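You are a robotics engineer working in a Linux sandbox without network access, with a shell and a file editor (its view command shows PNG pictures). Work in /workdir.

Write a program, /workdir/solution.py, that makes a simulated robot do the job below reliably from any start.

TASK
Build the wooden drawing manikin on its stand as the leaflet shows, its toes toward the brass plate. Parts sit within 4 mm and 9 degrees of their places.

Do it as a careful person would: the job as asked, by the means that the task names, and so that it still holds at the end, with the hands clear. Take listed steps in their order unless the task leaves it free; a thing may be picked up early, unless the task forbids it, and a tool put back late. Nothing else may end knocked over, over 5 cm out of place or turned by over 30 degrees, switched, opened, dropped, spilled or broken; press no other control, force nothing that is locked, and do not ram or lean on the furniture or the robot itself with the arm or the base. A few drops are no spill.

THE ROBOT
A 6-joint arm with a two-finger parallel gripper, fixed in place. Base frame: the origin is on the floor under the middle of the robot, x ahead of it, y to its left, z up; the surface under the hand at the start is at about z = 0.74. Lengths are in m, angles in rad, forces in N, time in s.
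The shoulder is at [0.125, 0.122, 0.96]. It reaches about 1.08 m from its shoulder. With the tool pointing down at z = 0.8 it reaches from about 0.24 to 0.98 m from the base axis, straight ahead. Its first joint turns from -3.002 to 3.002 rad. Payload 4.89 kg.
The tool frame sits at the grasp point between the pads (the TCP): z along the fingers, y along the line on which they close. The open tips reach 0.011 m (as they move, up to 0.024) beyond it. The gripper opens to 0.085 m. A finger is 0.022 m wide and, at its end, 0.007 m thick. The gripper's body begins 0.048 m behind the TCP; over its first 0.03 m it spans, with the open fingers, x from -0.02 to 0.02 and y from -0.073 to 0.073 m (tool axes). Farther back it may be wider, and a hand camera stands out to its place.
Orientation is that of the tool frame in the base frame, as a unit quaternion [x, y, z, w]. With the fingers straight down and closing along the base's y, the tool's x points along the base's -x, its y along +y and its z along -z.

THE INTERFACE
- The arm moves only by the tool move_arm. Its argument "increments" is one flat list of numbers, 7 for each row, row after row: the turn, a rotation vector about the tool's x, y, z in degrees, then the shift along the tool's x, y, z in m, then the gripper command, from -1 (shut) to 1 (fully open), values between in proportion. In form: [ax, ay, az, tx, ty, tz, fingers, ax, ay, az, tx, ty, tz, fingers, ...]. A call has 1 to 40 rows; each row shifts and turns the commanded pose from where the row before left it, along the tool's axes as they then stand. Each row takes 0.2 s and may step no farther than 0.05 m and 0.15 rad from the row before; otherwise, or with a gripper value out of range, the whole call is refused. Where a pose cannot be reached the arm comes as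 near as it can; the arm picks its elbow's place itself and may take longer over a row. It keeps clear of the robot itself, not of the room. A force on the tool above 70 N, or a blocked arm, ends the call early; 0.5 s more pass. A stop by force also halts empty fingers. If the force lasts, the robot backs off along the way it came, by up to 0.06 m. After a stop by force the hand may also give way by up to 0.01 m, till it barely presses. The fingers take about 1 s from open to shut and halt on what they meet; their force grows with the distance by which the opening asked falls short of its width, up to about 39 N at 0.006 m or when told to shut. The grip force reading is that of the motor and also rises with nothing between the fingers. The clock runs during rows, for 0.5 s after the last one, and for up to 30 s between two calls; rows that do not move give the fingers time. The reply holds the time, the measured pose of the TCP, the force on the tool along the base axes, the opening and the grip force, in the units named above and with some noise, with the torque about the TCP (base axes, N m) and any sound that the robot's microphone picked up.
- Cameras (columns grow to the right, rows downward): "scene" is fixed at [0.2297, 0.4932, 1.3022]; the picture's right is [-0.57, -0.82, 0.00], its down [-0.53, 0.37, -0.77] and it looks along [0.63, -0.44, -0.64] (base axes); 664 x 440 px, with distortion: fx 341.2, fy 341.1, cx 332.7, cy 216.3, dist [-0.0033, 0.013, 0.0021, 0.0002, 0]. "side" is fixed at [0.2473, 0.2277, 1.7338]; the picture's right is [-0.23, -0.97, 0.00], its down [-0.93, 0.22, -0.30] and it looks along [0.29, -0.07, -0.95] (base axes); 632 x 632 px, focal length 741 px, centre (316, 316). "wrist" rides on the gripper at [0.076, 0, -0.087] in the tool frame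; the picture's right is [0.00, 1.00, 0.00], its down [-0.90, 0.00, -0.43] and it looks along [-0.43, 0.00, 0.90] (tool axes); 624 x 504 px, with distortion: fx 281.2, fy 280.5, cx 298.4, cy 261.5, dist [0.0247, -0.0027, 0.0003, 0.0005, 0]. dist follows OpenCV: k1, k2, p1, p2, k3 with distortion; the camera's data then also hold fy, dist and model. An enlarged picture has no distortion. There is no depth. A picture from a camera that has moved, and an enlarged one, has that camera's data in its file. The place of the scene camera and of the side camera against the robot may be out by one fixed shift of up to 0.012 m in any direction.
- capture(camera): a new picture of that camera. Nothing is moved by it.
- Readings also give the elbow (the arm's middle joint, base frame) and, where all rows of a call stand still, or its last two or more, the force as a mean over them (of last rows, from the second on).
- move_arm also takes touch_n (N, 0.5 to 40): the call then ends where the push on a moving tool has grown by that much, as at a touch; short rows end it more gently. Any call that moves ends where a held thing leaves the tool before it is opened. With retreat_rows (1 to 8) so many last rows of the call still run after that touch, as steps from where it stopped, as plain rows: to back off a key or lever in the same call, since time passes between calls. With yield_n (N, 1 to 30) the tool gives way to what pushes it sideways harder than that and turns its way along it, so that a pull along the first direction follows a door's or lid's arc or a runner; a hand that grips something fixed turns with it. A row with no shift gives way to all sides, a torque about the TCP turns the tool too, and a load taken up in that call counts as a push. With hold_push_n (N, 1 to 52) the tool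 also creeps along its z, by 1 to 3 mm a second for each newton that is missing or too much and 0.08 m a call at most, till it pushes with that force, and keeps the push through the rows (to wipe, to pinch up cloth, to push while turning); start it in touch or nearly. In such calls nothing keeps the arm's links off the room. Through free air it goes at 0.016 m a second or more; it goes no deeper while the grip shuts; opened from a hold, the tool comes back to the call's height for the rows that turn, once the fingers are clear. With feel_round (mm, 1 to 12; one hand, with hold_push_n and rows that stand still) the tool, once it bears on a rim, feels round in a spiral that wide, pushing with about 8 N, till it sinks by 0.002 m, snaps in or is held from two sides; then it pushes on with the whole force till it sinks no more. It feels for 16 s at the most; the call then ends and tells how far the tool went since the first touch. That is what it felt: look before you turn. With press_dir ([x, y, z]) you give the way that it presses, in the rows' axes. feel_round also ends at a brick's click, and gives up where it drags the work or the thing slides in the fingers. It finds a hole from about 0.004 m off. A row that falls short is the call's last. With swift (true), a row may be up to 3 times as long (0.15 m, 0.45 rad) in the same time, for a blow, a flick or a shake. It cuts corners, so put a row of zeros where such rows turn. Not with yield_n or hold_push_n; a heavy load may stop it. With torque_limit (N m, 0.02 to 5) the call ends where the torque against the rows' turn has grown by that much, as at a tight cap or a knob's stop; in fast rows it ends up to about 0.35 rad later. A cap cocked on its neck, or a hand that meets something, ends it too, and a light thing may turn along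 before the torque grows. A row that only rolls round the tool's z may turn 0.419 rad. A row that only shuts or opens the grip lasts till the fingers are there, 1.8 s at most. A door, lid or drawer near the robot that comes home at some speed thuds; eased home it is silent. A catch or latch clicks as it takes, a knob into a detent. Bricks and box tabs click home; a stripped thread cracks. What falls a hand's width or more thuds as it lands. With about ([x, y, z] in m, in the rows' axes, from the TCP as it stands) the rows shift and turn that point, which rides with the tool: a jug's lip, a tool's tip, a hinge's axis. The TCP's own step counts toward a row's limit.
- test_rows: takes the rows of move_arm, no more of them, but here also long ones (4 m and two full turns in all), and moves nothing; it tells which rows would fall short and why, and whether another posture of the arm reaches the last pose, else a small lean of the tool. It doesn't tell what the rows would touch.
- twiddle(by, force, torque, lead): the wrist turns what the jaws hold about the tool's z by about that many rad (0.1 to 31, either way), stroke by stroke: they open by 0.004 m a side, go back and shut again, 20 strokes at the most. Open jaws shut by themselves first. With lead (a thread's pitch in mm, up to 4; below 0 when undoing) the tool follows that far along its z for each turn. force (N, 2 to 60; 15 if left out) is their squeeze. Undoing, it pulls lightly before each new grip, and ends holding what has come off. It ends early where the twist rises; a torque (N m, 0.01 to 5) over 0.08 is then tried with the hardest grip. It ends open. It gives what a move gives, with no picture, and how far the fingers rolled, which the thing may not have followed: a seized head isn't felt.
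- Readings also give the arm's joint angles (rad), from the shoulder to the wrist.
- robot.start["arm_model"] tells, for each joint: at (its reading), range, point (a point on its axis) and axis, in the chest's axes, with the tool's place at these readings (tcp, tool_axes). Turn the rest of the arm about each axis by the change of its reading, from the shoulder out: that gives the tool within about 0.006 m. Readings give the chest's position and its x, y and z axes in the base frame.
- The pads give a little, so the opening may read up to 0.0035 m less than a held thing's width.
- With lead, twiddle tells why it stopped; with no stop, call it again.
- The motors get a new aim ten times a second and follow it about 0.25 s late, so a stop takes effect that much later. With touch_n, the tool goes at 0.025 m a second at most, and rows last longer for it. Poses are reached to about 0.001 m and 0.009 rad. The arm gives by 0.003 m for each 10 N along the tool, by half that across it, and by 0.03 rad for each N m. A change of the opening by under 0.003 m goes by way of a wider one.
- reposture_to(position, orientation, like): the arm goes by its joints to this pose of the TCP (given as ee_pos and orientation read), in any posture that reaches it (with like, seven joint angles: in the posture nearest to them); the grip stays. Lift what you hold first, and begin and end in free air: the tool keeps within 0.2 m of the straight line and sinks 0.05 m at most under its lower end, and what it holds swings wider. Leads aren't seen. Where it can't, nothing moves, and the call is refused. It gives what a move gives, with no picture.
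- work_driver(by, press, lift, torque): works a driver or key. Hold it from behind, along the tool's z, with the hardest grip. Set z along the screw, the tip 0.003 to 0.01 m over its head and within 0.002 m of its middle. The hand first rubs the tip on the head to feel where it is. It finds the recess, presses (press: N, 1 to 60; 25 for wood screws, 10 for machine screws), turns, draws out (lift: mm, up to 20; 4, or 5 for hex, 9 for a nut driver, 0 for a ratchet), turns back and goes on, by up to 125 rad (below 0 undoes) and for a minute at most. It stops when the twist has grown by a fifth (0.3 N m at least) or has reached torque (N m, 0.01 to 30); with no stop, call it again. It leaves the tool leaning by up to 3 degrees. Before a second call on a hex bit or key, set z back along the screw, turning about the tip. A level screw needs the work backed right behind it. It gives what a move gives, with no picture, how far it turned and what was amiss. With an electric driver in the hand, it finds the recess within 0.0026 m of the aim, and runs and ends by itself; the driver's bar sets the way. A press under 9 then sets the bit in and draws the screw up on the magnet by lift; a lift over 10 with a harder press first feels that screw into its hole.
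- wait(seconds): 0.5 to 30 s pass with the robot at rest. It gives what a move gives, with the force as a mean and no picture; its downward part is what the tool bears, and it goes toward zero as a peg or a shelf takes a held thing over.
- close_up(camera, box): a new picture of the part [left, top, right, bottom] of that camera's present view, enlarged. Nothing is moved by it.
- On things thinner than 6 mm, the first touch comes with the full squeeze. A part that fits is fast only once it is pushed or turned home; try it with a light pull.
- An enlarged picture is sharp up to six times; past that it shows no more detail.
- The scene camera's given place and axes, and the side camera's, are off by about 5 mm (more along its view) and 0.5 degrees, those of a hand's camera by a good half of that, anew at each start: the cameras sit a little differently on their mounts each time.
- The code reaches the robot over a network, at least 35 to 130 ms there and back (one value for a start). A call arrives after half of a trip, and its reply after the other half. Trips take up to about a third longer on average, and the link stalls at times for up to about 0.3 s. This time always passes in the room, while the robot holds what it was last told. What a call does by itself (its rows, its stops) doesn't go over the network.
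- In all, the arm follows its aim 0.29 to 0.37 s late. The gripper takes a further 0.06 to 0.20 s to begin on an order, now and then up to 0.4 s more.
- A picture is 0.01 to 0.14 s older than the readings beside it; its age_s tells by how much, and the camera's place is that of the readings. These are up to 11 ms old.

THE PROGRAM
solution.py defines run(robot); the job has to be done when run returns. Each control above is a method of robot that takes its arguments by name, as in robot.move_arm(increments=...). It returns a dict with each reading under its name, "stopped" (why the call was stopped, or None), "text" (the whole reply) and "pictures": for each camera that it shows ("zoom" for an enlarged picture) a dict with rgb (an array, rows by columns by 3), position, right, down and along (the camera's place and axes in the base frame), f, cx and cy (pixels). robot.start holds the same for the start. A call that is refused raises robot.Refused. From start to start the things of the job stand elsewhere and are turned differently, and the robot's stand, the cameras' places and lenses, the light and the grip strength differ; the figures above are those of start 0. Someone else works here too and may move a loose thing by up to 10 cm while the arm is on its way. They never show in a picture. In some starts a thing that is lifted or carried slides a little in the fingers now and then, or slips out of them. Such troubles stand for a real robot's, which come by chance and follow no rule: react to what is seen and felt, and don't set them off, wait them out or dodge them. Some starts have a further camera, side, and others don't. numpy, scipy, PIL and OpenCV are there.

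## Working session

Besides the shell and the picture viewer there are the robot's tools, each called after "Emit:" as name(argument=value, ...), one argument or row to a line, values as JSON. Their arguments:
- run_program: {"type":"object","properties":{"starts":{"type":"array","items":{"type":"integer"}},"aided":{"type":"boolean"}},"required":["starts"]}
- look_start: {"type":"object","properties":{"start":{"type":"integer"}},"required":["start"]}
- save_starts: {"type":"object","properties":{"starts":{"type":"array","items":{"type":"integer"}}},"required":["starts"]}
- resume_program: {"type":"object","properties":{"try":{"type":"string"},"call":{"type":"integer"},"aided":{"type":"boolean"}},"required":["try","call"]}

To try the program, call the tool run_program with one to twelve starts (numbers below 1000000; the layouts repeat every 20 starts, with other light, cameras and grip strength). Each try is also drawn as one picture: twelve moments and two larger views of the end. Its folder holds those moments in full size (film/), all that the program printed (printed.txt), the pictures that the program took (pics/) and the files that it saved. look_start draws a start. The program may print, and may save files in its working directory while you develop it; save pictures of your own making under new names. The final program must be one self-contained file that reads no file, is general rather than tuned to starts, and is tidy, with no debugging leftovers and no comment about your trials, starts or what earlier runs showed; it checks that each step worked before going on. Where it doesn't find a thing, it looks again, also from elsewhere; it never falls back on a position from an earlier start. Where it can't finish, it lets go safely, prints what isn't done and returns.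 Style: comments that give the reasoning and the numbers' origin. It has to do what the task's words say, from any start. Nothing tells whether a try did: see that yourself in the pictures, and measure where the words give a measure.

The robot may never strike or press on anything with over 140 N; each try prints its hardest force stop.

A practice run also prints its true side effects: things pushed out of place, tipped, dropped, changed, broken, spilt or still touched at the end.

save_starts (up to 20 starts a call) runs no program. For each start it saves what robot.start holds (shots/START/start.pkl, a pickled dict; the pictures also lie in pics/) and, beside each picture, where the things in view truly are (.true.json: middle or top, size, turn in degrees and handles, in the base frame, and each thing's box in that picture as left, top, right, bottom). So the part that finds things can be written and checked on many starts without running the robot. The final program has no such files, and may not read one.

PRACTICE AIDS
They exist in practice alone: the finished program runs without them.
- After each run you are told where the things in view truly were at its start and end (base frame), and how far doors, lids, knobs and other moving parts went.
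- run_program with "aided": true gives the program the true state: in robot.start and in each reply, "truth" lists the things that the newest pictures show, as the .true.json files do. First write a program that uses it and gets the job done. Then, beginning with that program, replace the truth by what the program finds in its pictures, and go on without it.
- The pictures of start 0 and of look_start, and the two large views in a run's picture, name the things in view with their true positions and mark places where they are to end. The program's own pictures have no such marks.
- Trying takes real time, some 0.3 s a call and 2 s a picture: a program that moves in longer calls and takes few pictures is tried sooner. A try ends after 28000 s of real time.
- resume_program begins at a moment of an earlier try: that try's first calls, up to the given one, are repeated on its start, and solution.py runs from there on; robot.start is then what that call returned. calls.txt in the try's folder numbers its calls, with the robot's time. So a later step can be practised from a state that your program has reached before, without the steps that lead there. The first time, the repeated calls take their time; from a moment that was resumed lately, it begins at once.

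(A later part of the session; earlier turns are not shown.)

```bash
cd /workdir; cat src/d_shapes.py src/e_fit.py
```

```text
# ---------------------------------------------------------------- the shapes of the kit
# The sizes were measured from enlarged pictures, to about 0.1 mm. A part's origin is the mouth of its
# socket, its z is up as it sits in the manikin, its x runs from shoulder to shoulder, the toes point to -y.

class Piece:
    """A convex piece of a thing. Edges are looked for only between pieces of different colour."""

    def __init__(self, points, colour):
        self.points, self.colour = np.asarray(points, float), colour
        self.hull = ConvexHull(self.points)
        _, distinct = np.unique(np.round(self.hull.equations, 4), axis=0, return_index=True)
        self.planes = self.hull.equations[distinct]
        self.middle = (self.points.min(0) + self.points.max(0)) / 2
        self.radius = np.linalg.norm(self.points - self.middle, axis=1).max()

    def entry(self, origin, rays):
        """How far along each ray it is entered; infinite for a miss."""
        slope = rays @ self.planes[:, :3].T
        reach = -(self.planes[:, :3] @ origin + self.planes[:, 3]) / np.where(slope == 0, 1e-12, slope)
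        enter = np.where(slope < 0, reach, -np.inf).max(1)
        leave = np.where(slope >= 0, reach, np.inf).min(1)
        return np.where((enter < leave) & (enter > 0), enter, np.inf)

    def skin(self, spacing):
        """Points all over its surface, about spacing apart."""
        points = []
        for corners in self.points[self.hull.simplices]:
            count = int(np.ceil(1.5 * np.linalg.norm(corners - np.roll(corners, 1, 0), axis=1).max() / spacing))
            i, j = np.triu_indices(count + 1)
            points.append(np.c_[i, j - i, count - j] / count @ corners)
        points = np.vstack([self.points] + points)
        return points[np.unique(np.floor(points / spacing), axis=0, return_index=True)[1]]


class Shape:
    def __init__(self, pieces, spacing=2.5):
        self.pieces = pieces
        self.corners = np.vstack([piece.points for piece in pieces])
        self.cloud = np.vstack([piece.skin(spacing) for piece in pieces])
        self.low, self.high = self.corners.min(0), self.corners.max(0)
        self.middle, self.radius = (self.low + self.high) / 2, np.linalg.norm(self.high - self.low) / 2
        volumes = [piece.hull.volume for piece in pieces]
        self.mass_centre = np.average([piece.points.mean(0) for piece in pieces], axis=0, weights=volumes)


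def turned(rings, colour="wood", at=np.eye(4), sides=32, squareness=2.0):
    """A piece through rings (z, radius) or (z, half width, half depth)."""
    angle = np.arange(sides) * 2 * np.pi / sides
    c, s = np.cos(angle), np.sin(angle)
    scale = (abs(c) ** squareness + abs(s) ** squareness) ** (-1 / squareness)
    points = [np.c_[ring[1] * c * scale, ring[-1] * s * scale, np.full(sides, ring[0])] for ring in rings]
    return Piece(moved(at, np.vstack(points)), colour)


def block(rings, colour="wood", at=np.eye(4)):
    """A piece through rectangles (z, half width, half depth)."""
    return Piece(moved(at, [(i * x, j * y, z) for z, x, y in rings for i in (1, -1) for j in (1, -1)]), colour)


def peg(z, x=0):
    return turned([(z - 1, 3), (z + 8.2, 3), (z + 10, 1.6)], at=shift(x, 0, 0), sides=16)


def slot(z):
    return block([(z - 0.1, 2.25, 5.25), (z + 0.02, 2.25, 5.25)], "hole")


def sideways(z):
    return shift(0, 0, z) @ about("y", 90)


def stand_shape():
    pieces = [turned([(0, 70), (16, 70), (20, 65)], "dark", shift(0, -6, 0), sides=48),
              block([(20, 19.7, 5.7), (20.6, 19.7, 5.7)], "brass", shift(0, -56, 0)),
              block([(20, 2, 5), (229, 2, 5), (233, 0.6, 3)], "steel")]
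    for x in (-16, 16):
        pieces += [block([(20, 4, 6), (24, 4, 6), (26, 3.3, 5.3)], at=shift(x, -19, 0)),
                   turned([(20, 3), (48, 3), (50, 1.6)], "steel", shift(x, 0, 0), sides=16)]
    return Shape(pieces, 3.0)


def chest_shape():
    pieces = [turned([(0, 18.9, 12.1), (13.9, 24.2, 14.2), (33.1, 28.7, 16.65), (39.2, 28.8, 16.95),
                      (46.2, 25.3, 15)], squareness=2.6),
              turned([(46, 6.7), (57.15, 6.7)]), peg(57.15)]
    for side in (-1, 1):
        pieces += [turned([(23.3, 4.3), (26, 8.4), (29.7, 10.36), (34.07, 10.96)], at=shift(42 * side, 0, 0)),
                   block([(32, 4, 2.77), (42.6, 4, 2.77), (44.1, 3, 1.77)], at=shift(42 * side, 0, 0)),
                   turned([(25 * side, 4.5), (35 * side, 4.5)], at=sideways(29.2), sides=16)]
    return Shape(pieces)


LEAFLET_LEAN = np.tan(np.radians(30))   # its origin is the middle of its foot, and it leans back toward +y
SOLE = [(4.8, 11.8), (8.8, 6.9), (10.8, -27.1), (5.75, -34.9)]
SHAPES = {
    "stand": stand_shape(),
    "foot": Shape([Piece([(side * x, y, z) for x, y in SOLE for side in (1, -1) for z in (0, 11.7)], "wood"),
                   turned([(11, 6), (13.5, 8), (16.4, 8.5), (18.9, 8.06), (20, 7.05)]),
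                   turned([(19.9, 3.2), (20.02, 3.2)], "hole", sides=16)]),
    "shin": Shape([turned([(0, 7.3), (3, 7.5), (33.4, 9.7), (44.3, 9.2), (46.1, 7.1)]),
                   turned([(46, 6.3), (49, 8.76), (52.5, 9.83), (56.1, 9.15), (58, 7.6)]), peg(58)]),
    "thigh": Shape([turned([(0, 9.27), (3.2, 9.98), (38.1, 12.36), (46.2, 11.25), (48.3, 8.7)]),
                    turned([(48.2, 7.5), (51.35, 10.08), (54.4, 11.02), (58.3, 10), (60, 8.14)], "dark"), peg(60)]),
    "pelvis": Shape([turned([(0, 28.1, 14.7), (2.8, 28.7, 16.06), (11.2, 28.95, 16.1), (24, 25.2, 14),
                             (28, 19.7, 10.9)], squareness=2.6), slot(28)]),
    "waist ball": Shape([turned([(0, 9.6), (3.7, 12.1), (9, 13.2), (14, 12.15), (18, 9.5)]), slot(18)]),
    "chest": chest_shape(),
    "head": Shape([turned([(0, 7.17), (4.5, 10.26), (12.4, 12.8), (21.85, 14.3), (30, 13.45), (36, 10.54),
                           (39.2, 6), (40, 2.5)])]),
    "upper arm": Shape([turned([(0, 10.5), (2.7, 10.96), (8.2, 10.4), (11.95, 8.4), (13.7, 6.35), (15.66, 1.64)]),
                        turned([(8, 5.8), (16, 7.5), (36, 7.5), (47, 5.64)], at=sideways(7.62), sides=24),
                        turned([(0, 5.1), (3.1, 7.5), (8.4, 8.33), (14.57, 6.6)], at=shift(52, 0, 0)),
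                        peg(14.57, 52)]),
    "forearm": Shape([turned([(0, 6.9), (2, 7.06), (13.9, 7.43), (33.8, 5.83), (35.9, 3.93)]),
                      turned([(35.8, 3.3), (38.3, 5.25), (40.8, 3.65)]),
                      turned([(40.8, 4.2, 2.8), (45.7, 7.8, 3.7), (52.7, 8.5, 3.7), (60.9, 7, 2.9), (65, 3, 1.06)],
                             sides=24)]),
    "rack": Shape([block([(0, 90, 60), (12, 90, 60)], "blue")], 4.0),
    "leaflet": Shape([Piece([(x, y, z) for x in (-210, 210) for y, z in ((0, 0), (265 * LEAFLET_LEAN, 265), (195, 0))],
                            "paper")], 12.0),
}


EITHER_WAY, ROUND = (0, 180), range(0, 360, 15)
# The turns about its own z after which a part looks and fits the same.
ALIKE = {"foot": [0], "shin": ROUND, "thigh": ROUND, "pelvis": EITHER_WAY, "waist ball": EITHER_WAY,
         "chest": EITHER_WAY, "head": ROUND, "upper arm": [0], "forearm": EITHER_WAY}


class Thing:
    """A shape at a pose in the base frame."""

    def __init__(self, kind, pose):
        self.kind, self.shape, self.pose = kind, SHAPES[kind], pose

    @property
    def middle(self):
        return moved(self.pose, self.shape.middle)

    @property
    def corners(self):
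        return moved(self.pose, self.shape.corners)


def fingertip(gap):
    """How far the tips reach beyond the TCP: the fingers swing on links 57.5 mm long, from 11 mm when open."""
    return np.sqrt(57.5 ** 2 - (gap / 2 - 5.5) ** 2) - 33


def hand_boxes(gap):
    """The hand as boxes (low corner, high corner) in the tool frame, for its half at y > 0."""
    tip, pad = fingertip(gap), gap / 2
    return np.array([[(-11, pad, tip - 38), (11, pad + 7.5, tip)],                  # pad
                     [(-11, pad + 5, tip - 38), (11, pad + 13, tip - 8)],           # back of the finger
                     [(-14, pad + 1, tip - 55), (14, pad + 31, tip - 36)],          # knuckle
                     [(-20, pad / 2 + 3, -70), (20, pad + 16, tip - 48)],           # inner link
                     [(-14, pad, -95), (14, 56 + 0.4 * pad, tip - 55)],             # outer link
                     [(-20, -1, -95), (20, 40, -48)],                               # palm
                     [(-38, -1, -175), (38, 42, -78)],                              # body
                     [(-56, -1, -128), (-30, 20, -78)],                             # box on its back
                     [(30, -1, -140), (102, 20, -80)]])                             # camera and bracket


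@functools.cache
def finger_pieces(gap):
    """What of the hand its own camera can see, a little oversize."""
    pieces = []
    for low, high in hand_boxes(gap)[:6] + np.array([[-1], [1]]):
        corners = np.array(list(itertools.product(*zip(low, high))))
        pieces += [Piece(corners * [1, side, 1], "hand") for side in (1, -1)]
    return pieces

# ---------------------------------------------------------------- fitting shapes to pictures

def first_hit(pieces, origin, rays):
    """Which of the (piece, pose) each ray meets first; -1 for none."""
    nearest, which = np.full(len(rays), np.inf), np.full(len(rays), -1)
    rays = rays / np.linalg.norm(rays, axis=1, keepdims=True)
    for index, (piece, pose) in enumerate(pieces):
        offset = moved(pose, piece.middle) - origin
        near = np.flatnonzero(offset @ offset - (rays @ offset) ** 2 < piece.radius ** 2)
        if len(near):
            reach = piece.entry(moved(inverse(pose), origin), rays[near] @ pose[:3, :3])
            closer = reach < nearest[near]
            nearest[near[closer]], which[near[closer]] = reach[closer], index
    return which


def posed(things):
    return [(piece, thing.pose) for thing in things for piece in thing.shape.pieces]


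def outline(view, camera, own, others, spacing):
    """Points on the visible edges of the pieces in own: in the base frame, in the picture, normals, colours."""
    found = []
    for index, (piece, pose) in enumerate(own):
        points = moved(inverse(camera) @ pose, piece.points)
        if points[:, 2].min() < 15:
            continue
        pixels = view.pixels(points)
        ring = cv2.convexHull(pixels.astype(np.float32), returnPoints=False)[:, 0]
        sides = np.roll(pixels[ring], -1, 0) - pixels[ring]
        lengths = np.linalg.norm(sides, axis=1)
        ends = np.cumsum(lengths)
        along = np.arange(spacing / 2, ends[-1], spacing)
        side = np.searchsorted(ends, along)
        share = (1 - (ends[side] - along) / lengths[side])[:, None]
        a, b = points[ring[side]], points[np.roll(ring, -1)[side]]
        share = share / b[:, 2:] / ((1 - share) / a[:, 2:] + share / b[:, 2:])   # perspective
        spots = a + share * (b - a)
        at = view.pixels(spots)
        normals = sides[side, ::-1] * [1, -1] / lengths[side, None]
        normals *= np.sign(((at - pixels[ring].mean(0)) * normals).sum(1))[:, None]
        inside = np.all((at > 4) & (at < view.size - 5), axis=1)
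        found.append((spots[inside], at[inside], normals[inside], np.full(inside.sum(), index)))
    if not found:
        return np.zeros((0, 3)), np.zeros((0, 2)), np.zeros((0, 2)), []
    spots, at, normals, index = map(np.concatenate, zip(*found))
    pieces = own + others + [(piece, view.tool) for piece in finger_pieces(round(view.gap))]
    probes = np.vstack([at - 1.5 * normals, at + 2.5 * normals])
    within, beyond = np.split(first_hit(pieces, camera[:3, 3], view.rays(probes) @ camera[:3, :3].T), 2)
    colours = np.array([piece.colour for piece, _ in pieces] + ["none"])
    seen = (within == index) & (colours[beyond] != colours[index]) & (colours[beyond] != "hand")
    return moved(camera, spots[seen]), at[seen], normals[seen], colours[index[seen]]


def tones(rgb):
    """Yellowness, redness and brightness. Pale wood is yellow by 20 to 35 in light or shade; the rest by about 0."""
    return rgb @ np.array([[-0.6, 1, 1 / 3], [1.6, -1, 1 / 3], [-1, 0, 1 / 3]], np.float32)


# How much it speaks for a colour's edge that its inside is yellower, redder, brighter; or less so than its outside.
# This keeps an outline off the rim of the shadow next to it, which is the sharper edge in brightness alone.
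EDGE_SIGNS = {"wood": (1, 0, 0.12, 0, 0, 0.02), "brass": (1, 0, 0.12, 0, 0, 0.02), "dark": (0, 1, 0.02, 0.5, 0, 0.04),
              "hole": (0, 0, 0.03, 0.3, 0, 0.3), "steel": (0, 0, 0.15, 0.5, 0.5, 0.15),
              "blue": (0, 0, 0.02, 0.3, 1, 0.1)}


def edges_across(view, at, normals, colours, reach):
    """The four clearest edges within reach pixels along each normal: their offsets, and their strengths (0 to 1)."""
    blur = max(0.8, reach / 10)
    picture = cv2.GaussianBlur(view.rgb.astype(np.float32), (0, 0), blur)
    step = 0.6 * blur
    offsets = np.arange(-int(reach / step) - 3, int(reach / step) + 4) * step
    colour = 0
    for aside in (-1.5, 0, 1.5):   # three lines side by side quieten the grain of wood and sensor
        scan = (at + aside * blur * normals[:, ::-1] * [1, -1])[:, None] + offsets[:, None] * normals[:, None]
        colour = colour + cv2.remap(picture, scan.astype(np.float32), None, cv2.INTER_LINEAR,
                                    borderMode=cv2.BORDER_REPLICATE) / 3
    slope = np.linalg.norm(colour[:, 2:] - colour[:, :-2], axis=2)
    inward = tones(colour[:, :-4] - colour[:, 4:])
    signs = np.array([EDGE_SIGNS[name] for name in colours])
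    change = (np.maximum(np.dstack([inward, -inward]), 0) * signs[:, None]).sum(2)
    before, here, after = slope[:, :-2], slope[:, 1:-1], slope[:, 2:]
    change = np.where((here > before) & (here >= after), change, 0)
    place = offsets[2:-2] + step * np.clip((before - after) / 2 / np.minimum(before - 2 * here + after, -1e-6), -1, 1)
    best = np.argsort(-change, axis=1)[:, :4]
    change = np.take_along_axis(change, best, 1)
    strength = change ** 2 / (change ** 2 + 3 ** 2) * change / np.maximum(change[:, :1], 1e-6)
    return np.take_along_axis(place, best, 1), strength


class Fit:
    """Moves a rigid group of things, and if asked the camera's mount, till their edges lie on those in the views.

    freedom is how far the group may be off (x, y, z in mm, then turns about them in degrees), in the axes and
    about the origin of pivot; doubt is how far its edges may be off, in mm. The outcome: change (to be put before
    the things' poses), mount, and match, the share of the expected edge that is found in its place.
    """

    def __init__(self, things, others, views, mount, pivot, freedom, doubt, mount_freedom=(0, 0)):
        self.things, self.others, self.views = things, posed(others), views
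        self.pivot, self.given_mount = pivot, mount
        # Each view may be off sideways by 0.15 mm (the readings' rounding), its edges by 0.4 px (glare, blur).
        self.scale = np.r_[freedom[:3], np.radians(freedom[3:]), [mount_freedom[0]] * 3,
                           [np.radians(mount_freedom[1])] * 3, [0.15, 0.15, 0.4] * len(views)]
        self.state = np.zeros(len(self.scale))
        while True:
            self.round(doubt)
            if doubt < 0.3:
                break
            doubt /= 2

    @property
    def change(self):
        return self.pivot @ twist((self.state * self.scale)[:6]) @ inverse(self.pivot)

    @property
    def mount(self):
        return self.given_mount @ twist((self.state * self.scale)[6:12])

    def measure(self, number, doubt):
        """For one view: the edges near the outline, and how the outline moves with the state."""
        view, values = self.views[number], self.state * self.scale
        column = 12 + 3 * number
        camera = view.tool @ self.mount @ shift(*values[column:column + 2], 0)
        own = [(piece, self.change @ pose) for piece, pose in posed(self.things)]
        spots, at, normals, colours = outline(view, camera, own, self.others, 5)
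        if len(at) < 5:
            return None
        local = moved(inverse(camera), spots)
        zoom = view.f / local[:, 2]
        pull = zoom[:, None] * np.c_[normals, -(normals * local[:, :2]).sum(1) / local[:, 2]]
        pivot = self.change @ self.pivot
        turned_pull = pull @ camera[:3, :3].T @ self.pivot[:3, :3]
        slope = np.zeros((len(at), len(values)))
        slope[:, :6] = np.c_[turned_pull, np.cross((spots - pivot[:3, 3]) @ self.pivot[:3, :3], turned_pull)]
        slope[:, 6:12] = -np.c_[pull, np.cross(local, pull)]
        slope[:, column:column + 3] = np.c_[-pull[:, :2], np.ones(len(at))]
        reach = max(3.0, 1.6 * doubt * np.median(zoom))
        offsets, strength = edges_across(view, at + values[column + 2] * normals, normals, colours, reach)
        # The shapes are good to 0.1 mm, an edge to 0.5 px; no view counts for more than 40 independent points.
        noise = np.hypot(0.5, 0.1 * zoom)
        return slope * self.scale, offsets, strength, np.full(len(at), reach), noise, \
            np.full(len(at), min(1, 40 / len(at)))

    def round(self, doubt):
        measured = [m for m in (self.measure(number, doubt) for number in range(len(self.views))) if m]
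        self.match, self.points = 0.0, 0
        if not measured:
            return
        slope, offsets, strength, reach, noise, share = map(np.concatenate, zip(*measured))
        step = np.zeros(len(self.state))
        for narrowing in (0.6, 0.6, 0.45, 0.45, 0.3, 0.3, 0.2, 0.2):
            # Each point is drawn to its edges by how near and how clear they are; one with none has no say.
            width = np.maximum(narrowing * reach, noise)
            miss = offsets - (slope @ step)[:, None]
            draw = strength * np.exp(-0.5 * (miss / width[:, None]) ** 2)
            total = draw.sum(1) + 1e-9
            weight = share * total / (total + 0.15) / np.maximum(noise, width / 2) ** 2
            normal = slope.T @ (slope * weight[:, None]) + np.eye(len(step))
            step = np.linalg.solve(normal, slope.T @ (weight * (draw * offsets).sum(1) / total) - self.state)
        self.state = self.state + step
        self.spread = np.sqrt(np.diag(np.linalg.inv(normal))) * self.scale
        miss = np.abs(offsets - (slope @ step)[:, None])
        self.match = np.average(((miss < 2 * noise[:, None]) & (strength > 0.2)).any(1), weights=share)
        self.points = len(slope)
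```

```bash
cd /workdir; cat src/f_plan.py src/g_find.py
```

```text
# ---------------------------------------------------------------- keeping clear of things

FAR = 30.0          # clearances are worked out only up to this
CARRY_HEIGHT = 80   # on its way the hand stays this far over the table: over the tallest loose part, wherever it is


def box_distance(points, boxes):
    """The least distance from any of the points to any of the boxes (low corner, high corner)."""
    points = points[np.all((points > boxes[:, 0].min(0) - FAR) & (points < boxes[:, 1].max(0) + FAR), axis=1)]
    if not len(points):
        return FAR
    outside = np.maximum(np.maximum(boxes[:, :1] - points, points - boxes[:, 1:]), 0)
    return min(FAR, np.sqrt((outside ** 2).sum(2).min()))


def segment_distance(points, a, b):
    share = np.clip((points - a) @ (b - a) / ((b - a) @ (b - a)), 0, 1)
    return np.linalg.norm(points - a - share[..., None] * (b - a), axis=-1)


def lowest(pose, boxes):
    """The height of the lowest corner of boxes that ride on pose."""
    return pose[2, 3] + (boxes * pose[2, :3]).min(1).sum(1).min()


def hand_bottom(tool, gap):
    boxes = hand_boxes(gap)
    return lowest(tool, np.concatenate([boxes, boxes * [1, -1, 1]]))


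class Load:
    """A part in the fingers: grip is its pose in the tool frame."""

    def __init__(self, thing, grip, gap):
        self.thing, self.grip, self.gap = thing, grip, gap
        self.seen = None   # the grip as the camera last saw it
        self.box = np.array([[thing.shape.low, thing.shape.high]])


class Room:
    """What is known to stand on the table, and ways for the arm between those things."""

    def __init__(self, kin):
        self.kin = kin
        self.table = 740.0   # as the robot's description gives it, till the stand has been measured
        self.things = []
        self.stand = self.rack = self.leaflet = None

    def clearance(self, tool, gap, load=None, but=None, going_up=False):
        """The room left round arm, hand and load; negative out of reach. With going_up, what is lower doesn't count."""
        q = self.kin.joints(tool)
        if q is None:
            return -1.0
        links, boxes, bottom = self.kin.chain(q)[1], hand_boxes(gap), hand_bottom(tool, gap)
        # The robot keeps hand and wrist about 200 mm from its own column, and would fall short of such a pose.
        column = moved(tool, [(0, 0, 0), (100, 0, -100), (0, 0, -self.kin.hand)]) - self.kin.chest[:3, 3]
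        if np.hypot(column[:, 0], column[:, 1]).min() < 215 or bottom < self.table + 0.5:
            return -1.0
        least = FAR
        if self.leaflet:
            # The wall may be right behind the leaflet's prop, and need not be quite parallel to it.
            ends = [moved(tool, (60, 0, -110))] + [end for link in links[2:] for end in link[:2]]
            least = min(least, 170 - 45 - moved(inverse(self.leaflet.pose), ends)[:, 1].max())
        for thing in self.things:
            if thing is but or (load and thing is load.thing):
                continue
            middle, reach = thing.middle, thing.shape.radius + FAR
            near_links = [link for link in links if segment_distance(middle, *link[:2]) < reach + link[2]]
            if not near_links and np.linalg.norm(middle - moved(tool, (0, 0, -60))) > reach + 135:
                continue
            cloud = moved(thing.pose, thing.shape.cloud)
            if going_up:
                cloud = cloud[cloud[:, 2] > bottom - 0.8]
            if not len(cloud):
                continue
            points = moved(inverse(tool), cloud)
            if load:
                least = min(least, box_distance(moved(inverse(load.grip), points), load.box))
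            points[:, 1] = np.abs(points[:, 1])
            least = min(least, box_distance(points, boxes))
            for a, b, radius in near_links:
                least = min(least, segment_distance(cloud[::3], a, b).min() - radius - 10)
        return least

    def exits(self, pose, top, gap, load, step):
        """Clear ways from pose up to the height top: straight up, or first away from the stand."""
        start = self.clearance(pose, gap, load, going_up=True)
        ways = [[pose]]
        if self.stand is not None:
            away = (moved(pose, (0, 0, -80)) - self.stand.pose[:3, 3]) * [1, 1, 0]
            if 10 < np.linalg.norm(away) < 130 and start < 20:
                ways.append([pose, shift(*unit(away) * 60) @ pose])
        for way in ways:
            raised = shift(0, 0, max(0, top - pose[2, 3])) @ way[-1]
            inward = unit((self.kin.chest[:3, 3] - pose[:3, 3]) * [1, 1, 0])
            # Far out, the arm gets higher only by drawing in.
            for drawn in (shift(*inward * distance) @ raised for distance in range(0, 200, 20)):
                if self.kin.joints(drawn) is not None:
                    legs = [line(a, b, step) for a, b in zip(way, way[1:] + [drawn]) if apart(a, b)[0] > 1]
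                    if all(self.clearance(p, gap, load, going_up=True) > min(start - 1.5, 12)
                           for leg in legs for p in leg):
                        yield [pose] + [p for leg in legs for p in leg + [leg[-1]] * 2]
                    break

    def route(self, start, goal, gap, load=None):
        """The lowest clear way from start to goal, with a pause at each corner so that the lagging arm cuts none."""
        step = 35 if load else 45

        def passable(pose):
            bottom = min(hand_bottom(pose, gap), lowest(pose @ load.grip, load.box) if load else np.inf)
            return bottom > self.table + CARRY_HEIGHT - 5 and self.clearance(pose, gap, load) > 18

        for top in np.arange(min(start[2, 3], goal[2, 3]), self.table + 560, 35):
            ups = [way for way in self.exits(start, top, gap, load, step) if passable(way[-1])]
            downs = [way for way in self.exits(goal, top, gap, load, step) if passable(way[-1])] if ups else []
            for up, down in itertools.product(ups, downs):
                across = self.kin.swing(up[-1], down[-1], step)
                if across and all(passable(pose) for pose in across):
                    return up[1:] + across + down[-2::-1]
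        return None


# ---------------------------------------------------------------- choosing a grip

ANY = range(0, 180, 15)
# Where a part may be gripped: (the point between the pads, its width there, headings of the closing line, a cost).
# Flat or long faces come first, as they turn a part square to the pads and keep it from tipping.
GRIP_SITES = {
    "foot": [((0, -11.55, 7), 46.7, [90], 0), ((0, -22, 7), 21.6, [0], 25)],
    "shin": [((0, 0, 43), 19.6, ANY, 0)],
    "thigh": [((0, 0, 36), 24.7, ANY, 0)],
    "pelvis": [((0, 0, 9), 32.2, [90], 0), ((0, 0, 9), 57.9, [0], 40)],
    "waist ball": [((0, 0, 9), 26.4, [90], 0), ((0, 0, 9), 26.4, ANY, 20)],
    "chest": [((0, 0, 35), 33.9, [90], 0), ((0, 0, 54), 13.4, [0], 90)],
    "head": [((0, 0, 22), 28.6, ANY, 0)],
    "upper arm": [((26, 0, 7.6), 15, [90], 0), ((0, 0, 6), 21.9, [75, 90, 105], 30), ((24.7, 0, 7), 71.3, [0], 70)],
    "forearm": [((0, 0, 15), 14.9, [90], 0), ((0, 0, 15), 14.9, [60, 75, 105, 120], 10), ((0, 0, 12), 14.9, ANY, 40)],
}
TIP_CLEARANCE = 1.8   # of the fingertips over what a part stands on: the arm's 1 mm of error, and some to spare


class Grip:
    """A way to hold a part: tool is the TCP's pose in the part's frame."""

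    def __init__(self, tool, width, cost):
        self.tool, self.width, self.cost = tool, width, cost


def grips(thing):
    """All the grips that suit a part as it lies, whatever stands around it."""
    shape, pose = thing.shape, thing.pose
    ground, up = moved(pose, shape.corners)[:, 2].min(), pose[2, :3]
    for site, width, headings, cost in GRIP_SITES[thing.kind]:
        for heading, side, pitch in itertools.product(headings, (0, 180), range(-180, 180, 10)):
            turn = pointing(heading + 90 + side, pitch)
            slant = lean_of(pose @ turn @ about("x", 180))
            if slant > 52 or abs(up @ turn[:3, 1]) > 0.2:
                continue
            # The pads' middle is 5 mm beyond the TCP. Deep grips hold best, but the palm must clear the part.
            for depth in (6, 11, 16, 19):
                tool = shift(*site) @ turn @ shift(0, 0, -depth)
                tool = shift(*up * max(0, ground + TIP_CLEARANCE - hand_bottom(pose @ tool, width - 2))) @ tool
                x, _, z = moved(inverse(tool), site)
                points = moved(inverse(tool), shape.cloud)
                points[:, 1] = np.abs(points[:, 1])
                boxes = hand_boxes(width + 2)
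                if abs(x) < 9.5 and z < fingertip(width) - 2.5 and box_distance(points, boxes[:3]) > 0.2 \
                        and box_distance(points, boxes[3:]) > 2.5:
                    yield Grip(tool, width, cost + 0.015 * slant ** 2)
                    break


def crowding(clearance):
    """The cost of little room: 2 mm is the least that the arm's error allows, 12 mm is as good as free."""
    return 100 * np.exp(-clearance / 3.5) if clearance > 2 else np.inf


# ---------------------------------------------------------------- finding things in pictures

def shades(view):
    """Yellowness and redness as shares of the brightness, so that a shadow changes neither; and the brightness."""
    yellow, red, bright = cv2.split(tones(cv2.GaussianBlur(view.rgb.astype(np.float32), (0, 0), 1)))
    return yellow / (bright + 20), red / (bright + 20), bright


def on_plane(view, camera, pixel, height):
    ray = camera[:3, :3] @ view.rays(np.array([pixel]))[0]
    return camera[:3, 3] + ray * (height - camera[2, 3]) / min(ray[2], -1e-6)


def sample(view, camera, picture, points):
    """What picture, made from view, holds at an array of points (rows, columns, 3); 0 outside it."""
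    at = view.pixels(moved(inverse(camera), points)).astype(np.float32)
    return cv2.remap(picture.astype(np.float32), at, None, cv2.INTER_LINEAR)


def level_grid(middle, half, step):
    x, y = np.meshgrid(*[np.arange(-half, half + step, step)] * 2)
    return np.dstack([x, y, 0 * x]) + middle


def silhouette(view, camera, pieces):
    mask = np.zeros(view.rgb.shape[:2], np.uint8)
    for piece, pose in pieces:
        points = moved(inverse(camera) @ pose, piece.points)
        if points[:, 2].max() > 15:
            corners = np.clip(view.pixels(points), -3e4, 3e4).round().astype(np.int32)
            cv2.fillConvexPoly(mask, cv2.convexHull(corners), 1)
    return mask


def hidden(view, camera, things):
    """Where the fingers and these things are in the picture."""
    return silhouette(view, camera, posed(things) + [(piece, view.tool) for piece in finger_pieces(round(view.gap))])


def spot_stand(views, mount, table):
    """The middle of the stand's disc, the only dark red one of that size, or None."""
    radius = np.linalg.norm(level_grid((0, 0, 0), 96, 3), axis=2)
    disc, ring = radius < 69, (radius > 72) & (radius < 90)
    kernel = (disc / disc.sum() - ring / ring.sum()).astype(np.float32)
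    found = []
    for view in views:
        camera = view.tool @ mount
        yellow, red, _ = shades(view)
        grid = level_grid((*camera[:2, 3], table + 18), 600, 3)
        score = cv2.filter2D(sample(view, camera, red - yellow > 0.2, grid), -1, kernel)
        found.append((score.max(), grid.reshape(-1, 3)[score.argmax()]))
    best, middle = max(found, key=lambda peak: peak[0], default=(0, None))
    if best < 0.45:   # plate, rod, gloss and what is built on it hide up to half of it
        return None
    return np.mean([peak for score, peak in found if score > 0.85 * best and np.linalg.norm(peak - middle) < 30], 0)


def stand_pose(views, mount, middle, table):
    """The stand's rough pose: turned so that its plate, yellow or glaring white, covers what is least red."""
    plate = level_grid((0, -50, 0), 16, 2)[6:11]
    yaws, scores = np.arange(0, 360, 3), 0
    for view in views:
        yellow, red, _ = shades(view)
        points = np.array([moved(upright(middle, yaw), plate + (0, 0, 2)).reshape(-1, 3) for yaw in yaws])
        scores = scores + np.minimum(sample(view, view.tool @ mount, yellow - red, points), -0.1).mean(1)
    return upright((*middle[:2], table), yaws[np.argmax(scores)]) @ shift(0, 6, 0)


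def table_colour(views, mount, middle):
    """The colour round the stand. The table is grey, so this tells the camera's cast."""
    angle = np.linspace(0, 2 * np.pi, 200)
    ring = np.array([np.c_[np.cos(angle), np.sin(angle), 0 * angle] * radius for radius in (85, 95, 105)]) + middle
    colours = np.vstack([sample(view, view.tool @ mount, view.rgb, ring).reshape(-1, 3) for view in views])
    colours = colours[(colours.min(1) > 70) & (colours.max(1) < 235)]
    return np.median(colours / colours.mean(1, keepdims=True), axis=0) if len(colours) else np.ones(3)


def triangulated(views, mount):
    """Points in space, from the features that pairs of views share."""
    sift, matcher, found, points = cv2.SIFT_create(contrastThreshold=0.02), cv2.BFMatcher(), [], [np.zeros((0, 3))]
    for view in views:
        camera = view.tool @ mount
        keys, marks = sift.detectAndCompute(cv2.cvtColor(view.rgb, cv2.COLOR_RGB2GRAY), 1 - hidden(view, camera, []))
        if len(keys) > 1:
            rays = view.rays(np.array([key.pt for key in keys])) @ camera[:3, :3].T
            found.append((camera[:3, 3], rays / np.linalg.norm(rays, axis=1, keepdims=True), marks))
    for (a, rays_a, marks_a), (b, rays_b, marks_b) in itertools.combinations(found, 2):
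        pairs = np.array([(m.queryIdx, m.trainIdx) for m, n in matcher.knnMatch(marks_a, marks_b, k=2)
                          if m.distance < 0.85 * n.distance]).reshape(-1, 2).astype(int)
        u, v = rays_a[pairs[:, 0]], rays_b[pairs[:, 1]]
        cosine = (u * v).sum(1)
        on_u = a + u * ((u @ (b - a) - cosine * (v @ (b - a))) / (1 - cosine ** 2 + 1e-9))[:, None]
        on_v = b + v * np.maximum(((on_u - b) * v).sum(1), 0)[:, None]
        # The rays must meet within what 0.4 degrees of error in the mount allow, at an angle of 8 degrees or more.
        points.append(on_u[(np.linalg.norm(on_u - on_v, axis=1) < 5) & (cosine < 0.99)])
    return np.vstack(points)


def spot_leaflet(views, mount, stand):
    """The pose of the leaflet behind the stand, a leaning sheet full of print; and how much of its width was seen."""
    points = triangulated(views, mount) - stand
    points = points[(points[:, 2] > 15) & (points[:, 2] < 280) & (np.linalg.norm(points[:, :2], axis=1) < 700)]
    best = np.zeros(len(points), bool), 0
    # Its front faces the robot's side, and the stand is in front of it.
    for yaw in np.degrees(np.arctan2(stand[1], stand[0])) - 90 + np.arange(-70, 70):
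        along, back, up = moved(about("z", -yaw), points).T
        foot = back - LEAFLET_LEAN * up
        for at in range(80, 600, 4):
            on = (abs(foot - at) < 8) & (abs(along) < 550)
            if on.sum() > best[0].sum():
                best = on, yaw
    on, yaw = best
    if on.sum() < 15 or np.ptp(points[on, 2]) < 60:
        return None, 0
    along, back, up = moved(about("z", -yaw), points[on]).T
    middle = max(along, key=lambda x: (abs(along - x) < 200).sum())
    ends = np.percentile(along[abs(along - middle) < 300], [1, 99])
    return upright(stand, yaw) @ shift(ends.mean(), np.median(back - LEAFLET_LEAN * up), 0), ends[1] - ends[0]


def spot_rack(view, camera, table):
    """The pose of the rack, a blue board of 180 x 120 mm, or None."""
    yellow, red, _ = shades(view)
    grid = level_grid((*camera[:2, 3], table + 10), 500, 2)
    # Yellowness plus 1.6 times redness is red less blue.
    blue = (sample(view, camera, yellow + 1.6 * red < -0.11, grid) > 0.5).astype(np.uint8)
    blue = cv2.morphologyEx(cv2.morphologyEx(blue, cv2.MORPH_OPEN, np.ones((3, 3))), cv2.MORPH_CLOSE, np.ones((9, 9)))
    for contour in cv2.findContours(blue, cv2.RETR_EXTERNAL, cv2.CHAIN_APPROX_SIMPLE)[0]:
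        (x, y), (a, b), angle = cv2.minAreaRect(contour * 2)
        if abs(max(a, b) - 180) < 15 and abs(min(a, b) - 120) < 15 and cv2.contourArea(contour * 2) > 0.6 * a * b:
            return upright((*grid[0, 0, :2] + (x, y), table), angle + 90 * (a < b))
    return None


def wood_mask(view, zoom, stand=0):
    """Where wood shows, at zoom pixels to the mm; within the mask stand, which is dark wood itself, only pale wood."""
    yellow, red, bright = shades(view)
    dark = red - yellow > 0.2
    # The paint specks on table and rack are yellow too, but greenish.
    pale = (yellow > 0.075) & (red > -0.02) & ~dark
    # A flat top in full light glares white: it is brighter than all that is more than 35 mm wide round it.
    glare = (cv2.morphologyEx(bright, cv2.MORPH_TOPHAT, np.ones((int(35 * zoom),) * 2)) > 14) & (bright > 225)
    wood = (pale | glare | dark & (stand == 0)).astype(np.uint8)
    return cv2.morphologyEx(cv2.morphologyEx(wood, cv2.MORPH_OPEN, np.ones((3, 3))), cv2.MORPH_CLOSE, np.ones((3, 3)))


def centroid(mask):
    moments = cv2.moments(mask)
    return np.array([moments["m10"], moments["m01"]]) / max(moments["m00"], 1e-9)


# The ways in which a part can lie: which of its axes is then roughly up. Its first is the way that it sits.
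LYING = {"foot": ["+z", "+x", "-x", "-z"], "shin": ["+z", "+y"], "thigh": ["+z", "+y"], "pelvis": ["+z", "+y", "-z"],
         "waist ball": ["+z", "+y", "+x"], "chest": ["+z", "+y"], "head": ["+z", "+y"],
         "upper arm": ["+z", "+y", "-y"], "forearm": ["+z", "+y"]}


@functools.cache
def rests(kind):
    """The poses in which a part lies still on the plane z = 0, its centre of mass over the origin."""
    shape, poses = SHAPES[kind], []
    corners = shape.corners - shape.mass_centre
    for sign, axis in LYING[kind]:
        up = np.eye(3)["xyz".index(axis)] * (1 if sign == "+" else -1)
        pose = frame(Rotation.align_vectors([[0, 0, 1]], [up])[0].as_matrix())
        for _ in range(100):   # tip it by half degrees for as long as that lowers it
            pose = max([pose] + [about(tip, angle) @ pose for tip in "xy" for angle in (-0.5, 0.5)],
                       key=lambda tipped: moved(tipped, corners)[:, 2].min())
        poses.append(shift(0, 0, -moved(pose, corners)[:, 2].min()) @ pose @ shift(*-shape.mass_centre))
    return poses


def overlap(view, camera, thing, patch, covered):
    mask = silhouette(view, camera, posed([thing])) & ~covered
    return cv2.countNonZero(mask & patch) / cv2.countNonZero(mask | patch)


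def guesses(view, camera, patch, covered, kinds, ground):
    """The parts that the mask patch may be, lying at the height ground."""
    middle, area, found = centroid(patch), cv2.countNonZero(patch), []
    for kind in kinds:
        for rest in rests(kind):
            height = ground + moved(rest, SHAPES[kind].mass_centre)[2]
            spot, turned_ways = on_plane(view, camera, middle, height), []
            for yaw in range(0, 360 // len(ALIKE[kind]) if lean_of(rest) < 5 else 360, 10):
                thing = Thing(kind, upright((*spot[:2], ground), yaw) @ rest)
                mask = silhouette(view, camera, posed([thing])) & ~covered
                if not 0.45 < cv2.countNonZero(mask) / area < 2.2:
                    break
                thing.pose = shift(*spot - on_plane(view, camera, centroid(mask), height)) @ thing.pose
                turned_ways.append((overlap(view, camera, thing, patch, covered), yaw, thing))
            kept = []
            for share, yaw, thing in sorted(turned_ways, key=lambda way: -way[0]):
                if all(abs(wrapped(yaw - other)) > 25 and share > better - 0.06 for better, other, _ in kept):
                    kept.append((share, yaw, thing))
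            found += kept
    best = max([0.75] + [share for share, _, _ in found])
    return [thing for share, _, thing in found if share > best - 0.15]


def presence(view, camera, thing, things):
    """The share of a part's silhouette that is wood in the picture; 1 where too little of it is in view to tell."""
    at = view.pixels(moved(inverse(camera), thing.corners))
    if at.min() < 0 or np.any(at.max(0) >= view.size):
        return 1.0
    mask = silhouette(view, camera, posed([thing]))
    free = mask & ~hidden(view, camera, [other for other in things if other is not thing and other.kind != "rack"])
    if cv2.countNonZero(free) < 0.6 * cv2.countNonZero(mask):
        return 1.0
    wood = wood_mask(view, view.f / np.linalg.norm(thing.middle - camera[:3, 3]))
    return cv2.countNonZero(free & wood) / cv2.countNonZero(free)
```

```bash
cd /workdir; cat src/h_look.py
```

```text
# ---------------------------------------------------------------- looking round

SURVEY_HEIGHT = 1130   # of the TCP: the fingertips then pass 100 mm over the leaflet, the tallest thing on the table
KIT = ["foot", "shin", "thigh", "upper arm", "forearm"] * 2 + ["pelvis", "waist ball", "chest", "head"]
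CUBE = np.array(list(itertools.product((-1, 1), repeat=3)))


def bearing_of(point):
    return np.degrees(np.arctan2(point[1], point[0]))


class Lookout:
    """Moves the hand's camera about and keeps the room's record of where things are."""

    def __init__(self, robot):
        self.arm = Arm(robot)
        self.room = Room(self.arm.kin)
        self.load = None
        self.built = []            # the stand and what is on it
        self.missing = list(KIT)   # the kinds of the parts whose place is not known

    @property
    def loose(self):
        return [thing for thing in self.room.things if thing.kind in KIT and thing not in self.built
                and not (self.load and thing is self.load.thing)]

    def forget(self, thing):
        self.room.things.remove(thing)
        self.missing.append(thing.kind)

    # ------------------------------------------------------------ pictures

    def travel(self, goal):
        way = self.room.route(self.arm.aim, goal, self.arm.gap, self.load)
        if way is None:
            raise Trouble("there is no clear way")
        self.arm.follow(way)

    def view_from(self, point, choices, ray=(0, 0, 1)):
        """Go to the first free place of choices (distance, azimuth, tilt) that has point on that ray of the camera."""
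        arm = self.arm
        for distance, azimuth, tilt in choices:
            turn = pointing(azimuth, tilt)
            goal = shift(*point - moved(turn @ arm.mount, unit(ray) * distance)) @ turn
            if self.room.clearance(goal, arm.gap, self.load) > 25 \
                    and hand_bottom(goal, arm.gap) > self.room.table + CARRY_HEIGHT + (70 if self.load else 20):
                way = self.room.route(arm.aim, goal, arm.gap, self.load)
                if way:
                    arm.follow(way)
                    return True
        return False

    def zoom(self, points):
        """A picture that these points just fill, enlarged at most the six times that stay sharp."""
        lens = self.arm.lens
        size = np.array(lens["rgb"].shape[1::-1])
        local = moved(inverse(self.arm.pose @ self.arm.mount), points)
        at = lens["f"] * local[:, :2] / np.maximum(local[:, 2:], 10) + [lens["cx"], lens["cy"]]
        low, high = np.clip(at.min(0), 0, size), np.clip(at.max(0), 0, size)
        half = size / 2 * np.clip(((high - low + 24) / size).max(), 1 / 6, 1)
        middle = np.clip((low + high) / 2, half, size - half)
        return self.arm.picture(tuple(np.round(np.r_[middle - half, middle + half])))

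    def tiles(self):
        """The upper three fifths of the picture, which the fingers leave free, in two halves that overlap."""
        height, width = self.arm.lens["rgb"].shape[:2]
        return [self.arm.picture((left * width, 0, (left + 0.6) * width, 0.6 * height)) for left in (0, 0.4)]

    def fit(self, things, views, freedom, doubt, pivot=None, **more):
        if self.load and self.load.thing not in things:
            self.load.thing.pose = views[0].tool @ self.load.grip
        others = [thing for thing in self.room.things if thing not in things]
        pivot = upright(things[0].pose[:3, 3], 0) if pivot is None else pivot
        return Fit(things, others, views, self.arm.mount, pivot, freedom, doubt, **more)

    def refit(self, thing, views, doubt):
        """Fit a part that lies loose. One on its side may have rolled or may lean on something."""
        tipping = (0.05, 0, 0) if lean_of(thing.pose) < 5 else (0.3, 4, 4)
        return self.fit([thing], views, (doubt, doubt, *tipping, 6), doubt,
                        upright(moved(thing.pose, thing.shape.mass_centre), 0))

    # ------------------------------------------------------------ the stand and what stands round it

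    def sweep(self):
        """Pictures from high up across what lies ahead of the robot; if more are asked for, to the sides too."""
        arm = self.arm
        arm.go(shift(0, 0, SURVEY_HEIGHT - arm.aim[2, 3]) @ arm.aim, 40)
        ahead = [(15, 180, 0), (15, 180, 35), (-17, 180, 35), (-17, 180, 0), (-50, 180, 0), (-50, 180, 35)]
        aside = [(-45, 130, 15), (-30, 180, -15), (-15, 130, 20), (-15, 230, 20), (0, 180, -15), (15, 230, 15)]
        for stops in (ahead[::1 if bearing_of(arm.aim[:3, 3]) > -17 else -1], aside):
            views = []
            for bearing, azimuth, tilt in stops:
                way = arm.kin.swing(arm.aim, about("z", bearing) @ shift(540, 0, SURVEY_HEIGHT) @ pointing(azimuth, tilt), 45)
                if way:
                    arm.follow(way)
                    views.append(arm.picture())
            yield views

    def find_scene(self):
        """The stand, the leaflet and, if it shows, the rack: roughly, but enough to keep clear of them."""
        arm, room, views = self.arm, self.room, []
        for more in self.sweep():
            views += more
            middle = spot_stand(views, arm.mount, room.table)
            if middle is None:
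                continue
            foot = np.r_[middle[:2], room.table]
            leaflet, width = spot_leaflet(views, arm.mount, foot)
            if width < 340:   # its print is 380 mm wide, so a part of it was out of the pictures
                facing = bearing_of(foot if leaflet is None else moved(leaflet, (0, 75, 0)))
                for turn in (-10, 10):
                    way = arm.kin.swing(arm.aim, about("z", facing + turn) @ shift(540, 0, SURVEY_HEIGHT)
                                        @ pointing(180 - 1.5 * turn, 35), 45)
                    if way and abs(facing + 17) < 50:
                        arm.follow(way)
                        views.append(arm.picture())
                leaflet, width = spot_leaflet(views, arm.mount, foot)
            if leaflet is not None:
                break
        else:
            raise Trouble("the stand and its leaflet are not to be seen")
        arm.cast = table_colour(views, arm.mount, foot)
        views = [view.without(arm.cast) for view in views]
        room.stand, room.leaflet = Thing("stand", stand_pose(views, arm.mount, middle, room.table)), Thing("leaflet", leaflet)
        room.things += [room.stand, room.leaflet]
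        self.built = [room.stand]
        self.note_rack(views)

    def note_rack(self, views):
        room = self.room
        poses = [pose for view in views if (pose := spot_rack(view, view.tool @ self.arm.mount, room.table)) is not None]
        if poses:
            if room.rack is None:
                room.rack = Thing("rack", None)
                room.things.append(room.rack)
            room.rack.pose = poses[0]

    def view_stand(self):
        """Pictures of the stand from all round: steep and flat in turn, and high and low in the picture."""
        stand, views = self.room.stand, []
        for turn, tilt, row in ((60, 25, 0), (120, -10, 0.15), (180, 45, -0.4), (240, -10, 0), (300, 35, -0.3)):
            choices = [(distance, bearing_of(stand.middle) + turn, lean)
                       for distance in (230, 280, 330, 390, 450) for lean in (tilt, tilt - 15)]
            if self.view_from(moved(stand.pose, (0, 0, 40)), choices, (0, -0.35 if self.load else row, 1)):
                views += [self.zoom(moved(stand.pose, stand.shape.pieces[0].points)), self.arm.picture()]
        return views

    def move_built(self, change):
        for thing in self.built:
            thing.pose = change @ thing.pose

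    def calibrate(self):
        """The views of the stand give its pose and the camera's true mount at once."""
        arm, room = self.arm, self.room
        for _ in range(2):
            views = self.view_stand()
            middle = spot_stand(views, arm.mount, room.table)
            if middle is None or len(views) < 6:
                continue
            room.stand.pose = stand_pose(views, arm.mount, middle, room.table)
            fit = self.fit(self.built, views, (6, 6, 1, 0, 0, 6), 8, mount_freedom=(4, 0.4))
            self.move_built(fit.change)
            if fit.match > 0.6:
                arm.mount, room.table = fit.mount, room.stand.pose[2, 3]
                return
        raise Trouble("the stand does not look as it should")

    def find_stand_again(self):
        """Look for the stand from high up, then measure it from all round."""
        arm, room = self.arm, self.room
        for turn in (180, 130, 230):
            choices = [(distance, bearing_of(room.stand.middle) + turn, 15) for distance in (560, 520, 480)]
            views = [arm.picture()] if self.view_from(room.stand.pose[:3, 3], choices, (0, -0.35, 1)) else []
            for _ in range(2):
                middle = spot_stand(views, arm.mount, room.table)
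                if middle is None:
                    break
                self.move_built(stand_pose(views, arm.mount, middle, room.table) @ inverse(room.stand.pose))
                if len(views) == 1:
                    views = self.view_stand()
            else:
                fit = self.fit(self.built, views, (6, 6, 0.01, 0, 0, 6), 8)
                self.move_built(fit.change)
                if fit.match > 0.55:
                    return
        raise Trouble("the stand is not to be found")

    # ------------------------------------------------------------ loose parts

    def spots(self):
        """Places that cover the strip of table before the leaflet; a scan takes in about 600 x 350 mm."""
        room = self.room
        x = moved(inverse(room.leaflet.pose), room.stand.middle)[0]
        return [moved(room.leaflet.pose, (x + along, -out, 0)) for out, alongs in
                ((220, (-250, 20, 290)), (360, (250, -30, -300)), (80, (-350, -50, 250)), (250, (480, -550)))
                for along in alongs]

    def look_down_on(self, spot, turn=0):
        """From about 450 mm over the spot, with the spot amid the free part of the picture."""
        facing = yaw_of(self.room.leaflet.pose) - 90 + turn
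        choices = [(distance, azimuth, tilt) for tilt in (0, 12, 25) for distance in (480, 430)
                   for azimuth in (facing, bearing_of(spot) + 180 + turn)]
        return self.view_from(np.r_[spot[:2], self.room.table], choices, (0, -0.35, 1))

    def patches(self, view):
        """The patches of wood that nothing known accounts for, as (mask, place, area); and what is accounted for."""
        room, camera = self.room, view.tool @ self.arm.mount
        known = [(piece, pose) for piece, pose in posed(room.things) if piece.colour != "blue"
                 and piece is not room.stand.shape.pieces[0]]
        zoom = view.f / (camera[2, 3] - room.table)
        margin = cv2.getStructuringElement(cv2.MORPH_ELLIPSE, (int(2 * zoom) * 2 + 1,) * 2)
        covered = cv2.dilate(silhouette(view, camera, known) | hidden(view, camera, []), margin)
        stand = cv2.dilate(silhouette(view, camera, posed([room.stand])), margin, iterations=2)
        found = []
        wood = wood_mask(view, zoom, stand) & ~covered
        for contour in cv2.findContours(wood, cv2.RETR_EXTERNAL, cv2.CHAIN_APPROX_NONE)[0]:
            if contour.min() > 1 and np.all(contour.max(0) < view.size - 2) and cv2.contourArea(contour) > 40:
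                mask = cv2.drawContours(np.zeros_like(covered), [contour], -1, 1, cv2.FILLED) & ~covered
                place = on_plane(view, camera, centroid(mask), room.table + 25)
                x, y, z = moved(inverse(camera), place)
                found.append((mask, place, cv2.countNonZero(mask) * (z / view.f) ** 2 * z / np.linalg.norm((x, y, z))))
        # From a forearm seen end on, 15 mm across, to the chest seen flat; and not behind the leaflet's foot.
        return [patch for patch in found if 110 < patch[2] < 5000
                and moved(inverse(room.leaflet.pose), patch[1])[1] < 200], covered

    def ground_at(self, place):
        """The height of what a part at this place lies on: rack, stand or table."""
        room = self.room
        if np.all(abs(moved(inverse(room.rack.pose), place)[:2]) < (90, 60)):
            return room.table + 12
        return room.table + 20 * (np.linalg.norm((place - moved(room.stand.pose, (0, -6, 0)))[:2]) < 68)

    def identify(self, view, place):
        """If a missing part fits the patch at this place, seen in view and then from one side, put it on record."""
        room, camera = self.room, view.tool @ self.arm.mount
        found, covered = self.patches(view)
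        found = [patch for patch in found if np.linalg.norm(patch[1] - place) < 20]
        if not found:
            return
        patch, place, _ = max(found, key=lambda patch: patch[2])
        ground = self.ground_at(place)
        things = guesses(view, camera, patch, covered, sorted(set(self.missing)), ground)
        if not things:
            return
        # From above alone, a foot or a pelvis on its head looks like one that is upright, a thigh like the ball.
        place = np.r_[place[:2], ground + 20]
        views = [view] + self.side_view(place, unit(camera[:3, 3] - place))
        best, part = 2.2, None   # outline, edges and the other view must agree by about three quarters
        for thing in things:
            fit = self.refit(thing, views, 3)
            thing.pose = fit.change @ thing.pose
            score = overlap(view, camera, thing, patch, covered) + fit.match + 0.05 * (lean_of(thing.pose) < 5) \
                + presence(views[-1], views[-1].tool @ self.arm.mount, thing, room.things)
            if score > best:
                best, part = score, thing
        if part:
            if part.kind == "forearm" and ground == room.table + 12 and lean_of(part.pose) < 5:
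                # Its hand shows its turn only roughly, but it is packed square to the rack.
                part.pose = upright(part.pose[:3, 3], yaw_of(room.rack.pose))
            self.missing.remove(part.kind)
            room.things.append(part)

    def side_view(self, place, seen_from):
        """A list of one picture of this place, slanting by 30 degrees from another side than before; or of none."""
        room, now = self.room, yaw_of(self.arm.aim @ about("x", 180))

        def awkwardness(azimuth):
            way = moved(about("z", azimuth) @ about("y", 30), (0, 0, 1))
            blocked = first_hit(posed(room.things), place + 280 * way, CUBE * 10 - 280 * way)
            in_front = sum(posed(room.things)[i][0].colour in ("steel", "wood", "paper") for i in blocked if i >= 0)
            return abs(wrapped(azimuth - now)) + 300 * (way @ seen_from > 0.92) + 50 * in_front

        choices = [(280, azimuth, 18) for azimuth in sorted(now + np.arange(0, 360, 30), key=awkwardness)]
        return [self.zoom(place + CUBE * (50, 50, 35))] if self.view_from(place, choices, (0, -0.25, 1)) else []

    def scan(self, spot, turn=0):
        """Look down on a spot: strike off the parts that are no longer there, and identify what is new."""
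        if not self.look_down_on(spot, turn):
            return
        room, views = self.room, self.tiles()
        self.note_rack(views)
        if room.rack and np.linalg.norm(room.rack.middle - spot) < 100:
            room.rack.pose = self.fit([room.rack], views, (4, 4, 0.01, 0, 0, 3), 5).change @ room.rack.pose
        for view in views:
            for thing in self.loose:
                if presence(view, view.tool @ self.arm.mount, thing, room.things) < 0.5:
                    self.forget(thing)
        places = []
        for view in views if room.rack and self.missing else []:
            for _, place, _ in self.patches(view)[0]:
                if np.linalg.norm((place - spot)[:2]) < 330 and all(np.linalg.norm(place - p) > 15 for p in places):
                    places.append(place)
        for view, place in [(self.zoom(place + CUBE * (55, 55, 25)), place) for place in places]:
            self.identify(view, place)

    def search(self, near=None):
        """Find the missing parts: first near a place, then all over, then all over from other sides."""
        for spot in [] if self.room.rack else self.spots():
            if not self.room.rack:
                self.scan(spot)
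        if not self.room.rack:
            raise Trouble("the rack is not to be seen")
        if near is None:
            stops = [(self.room.rack.middle, 0)] + [(spot, 0) for spot in self.spots()[1:]]
        else:
            stops = [(near, 0), (near + (60, 0, 0), 70)] \
                + [(spot, 0) for spot in sorted(self.spots(), key=lambda spot: np.linalg.norm(spot - near))]
        for spot, turn in stops + [(spot + (40, 40, 0), -60) for spot in self.spots()[:9]]:
            if self.missing:
                self.scan(spot, turn)
        if self.missing:
            raise Trouble("not to be found: " + ", ".join(self.missing))
```

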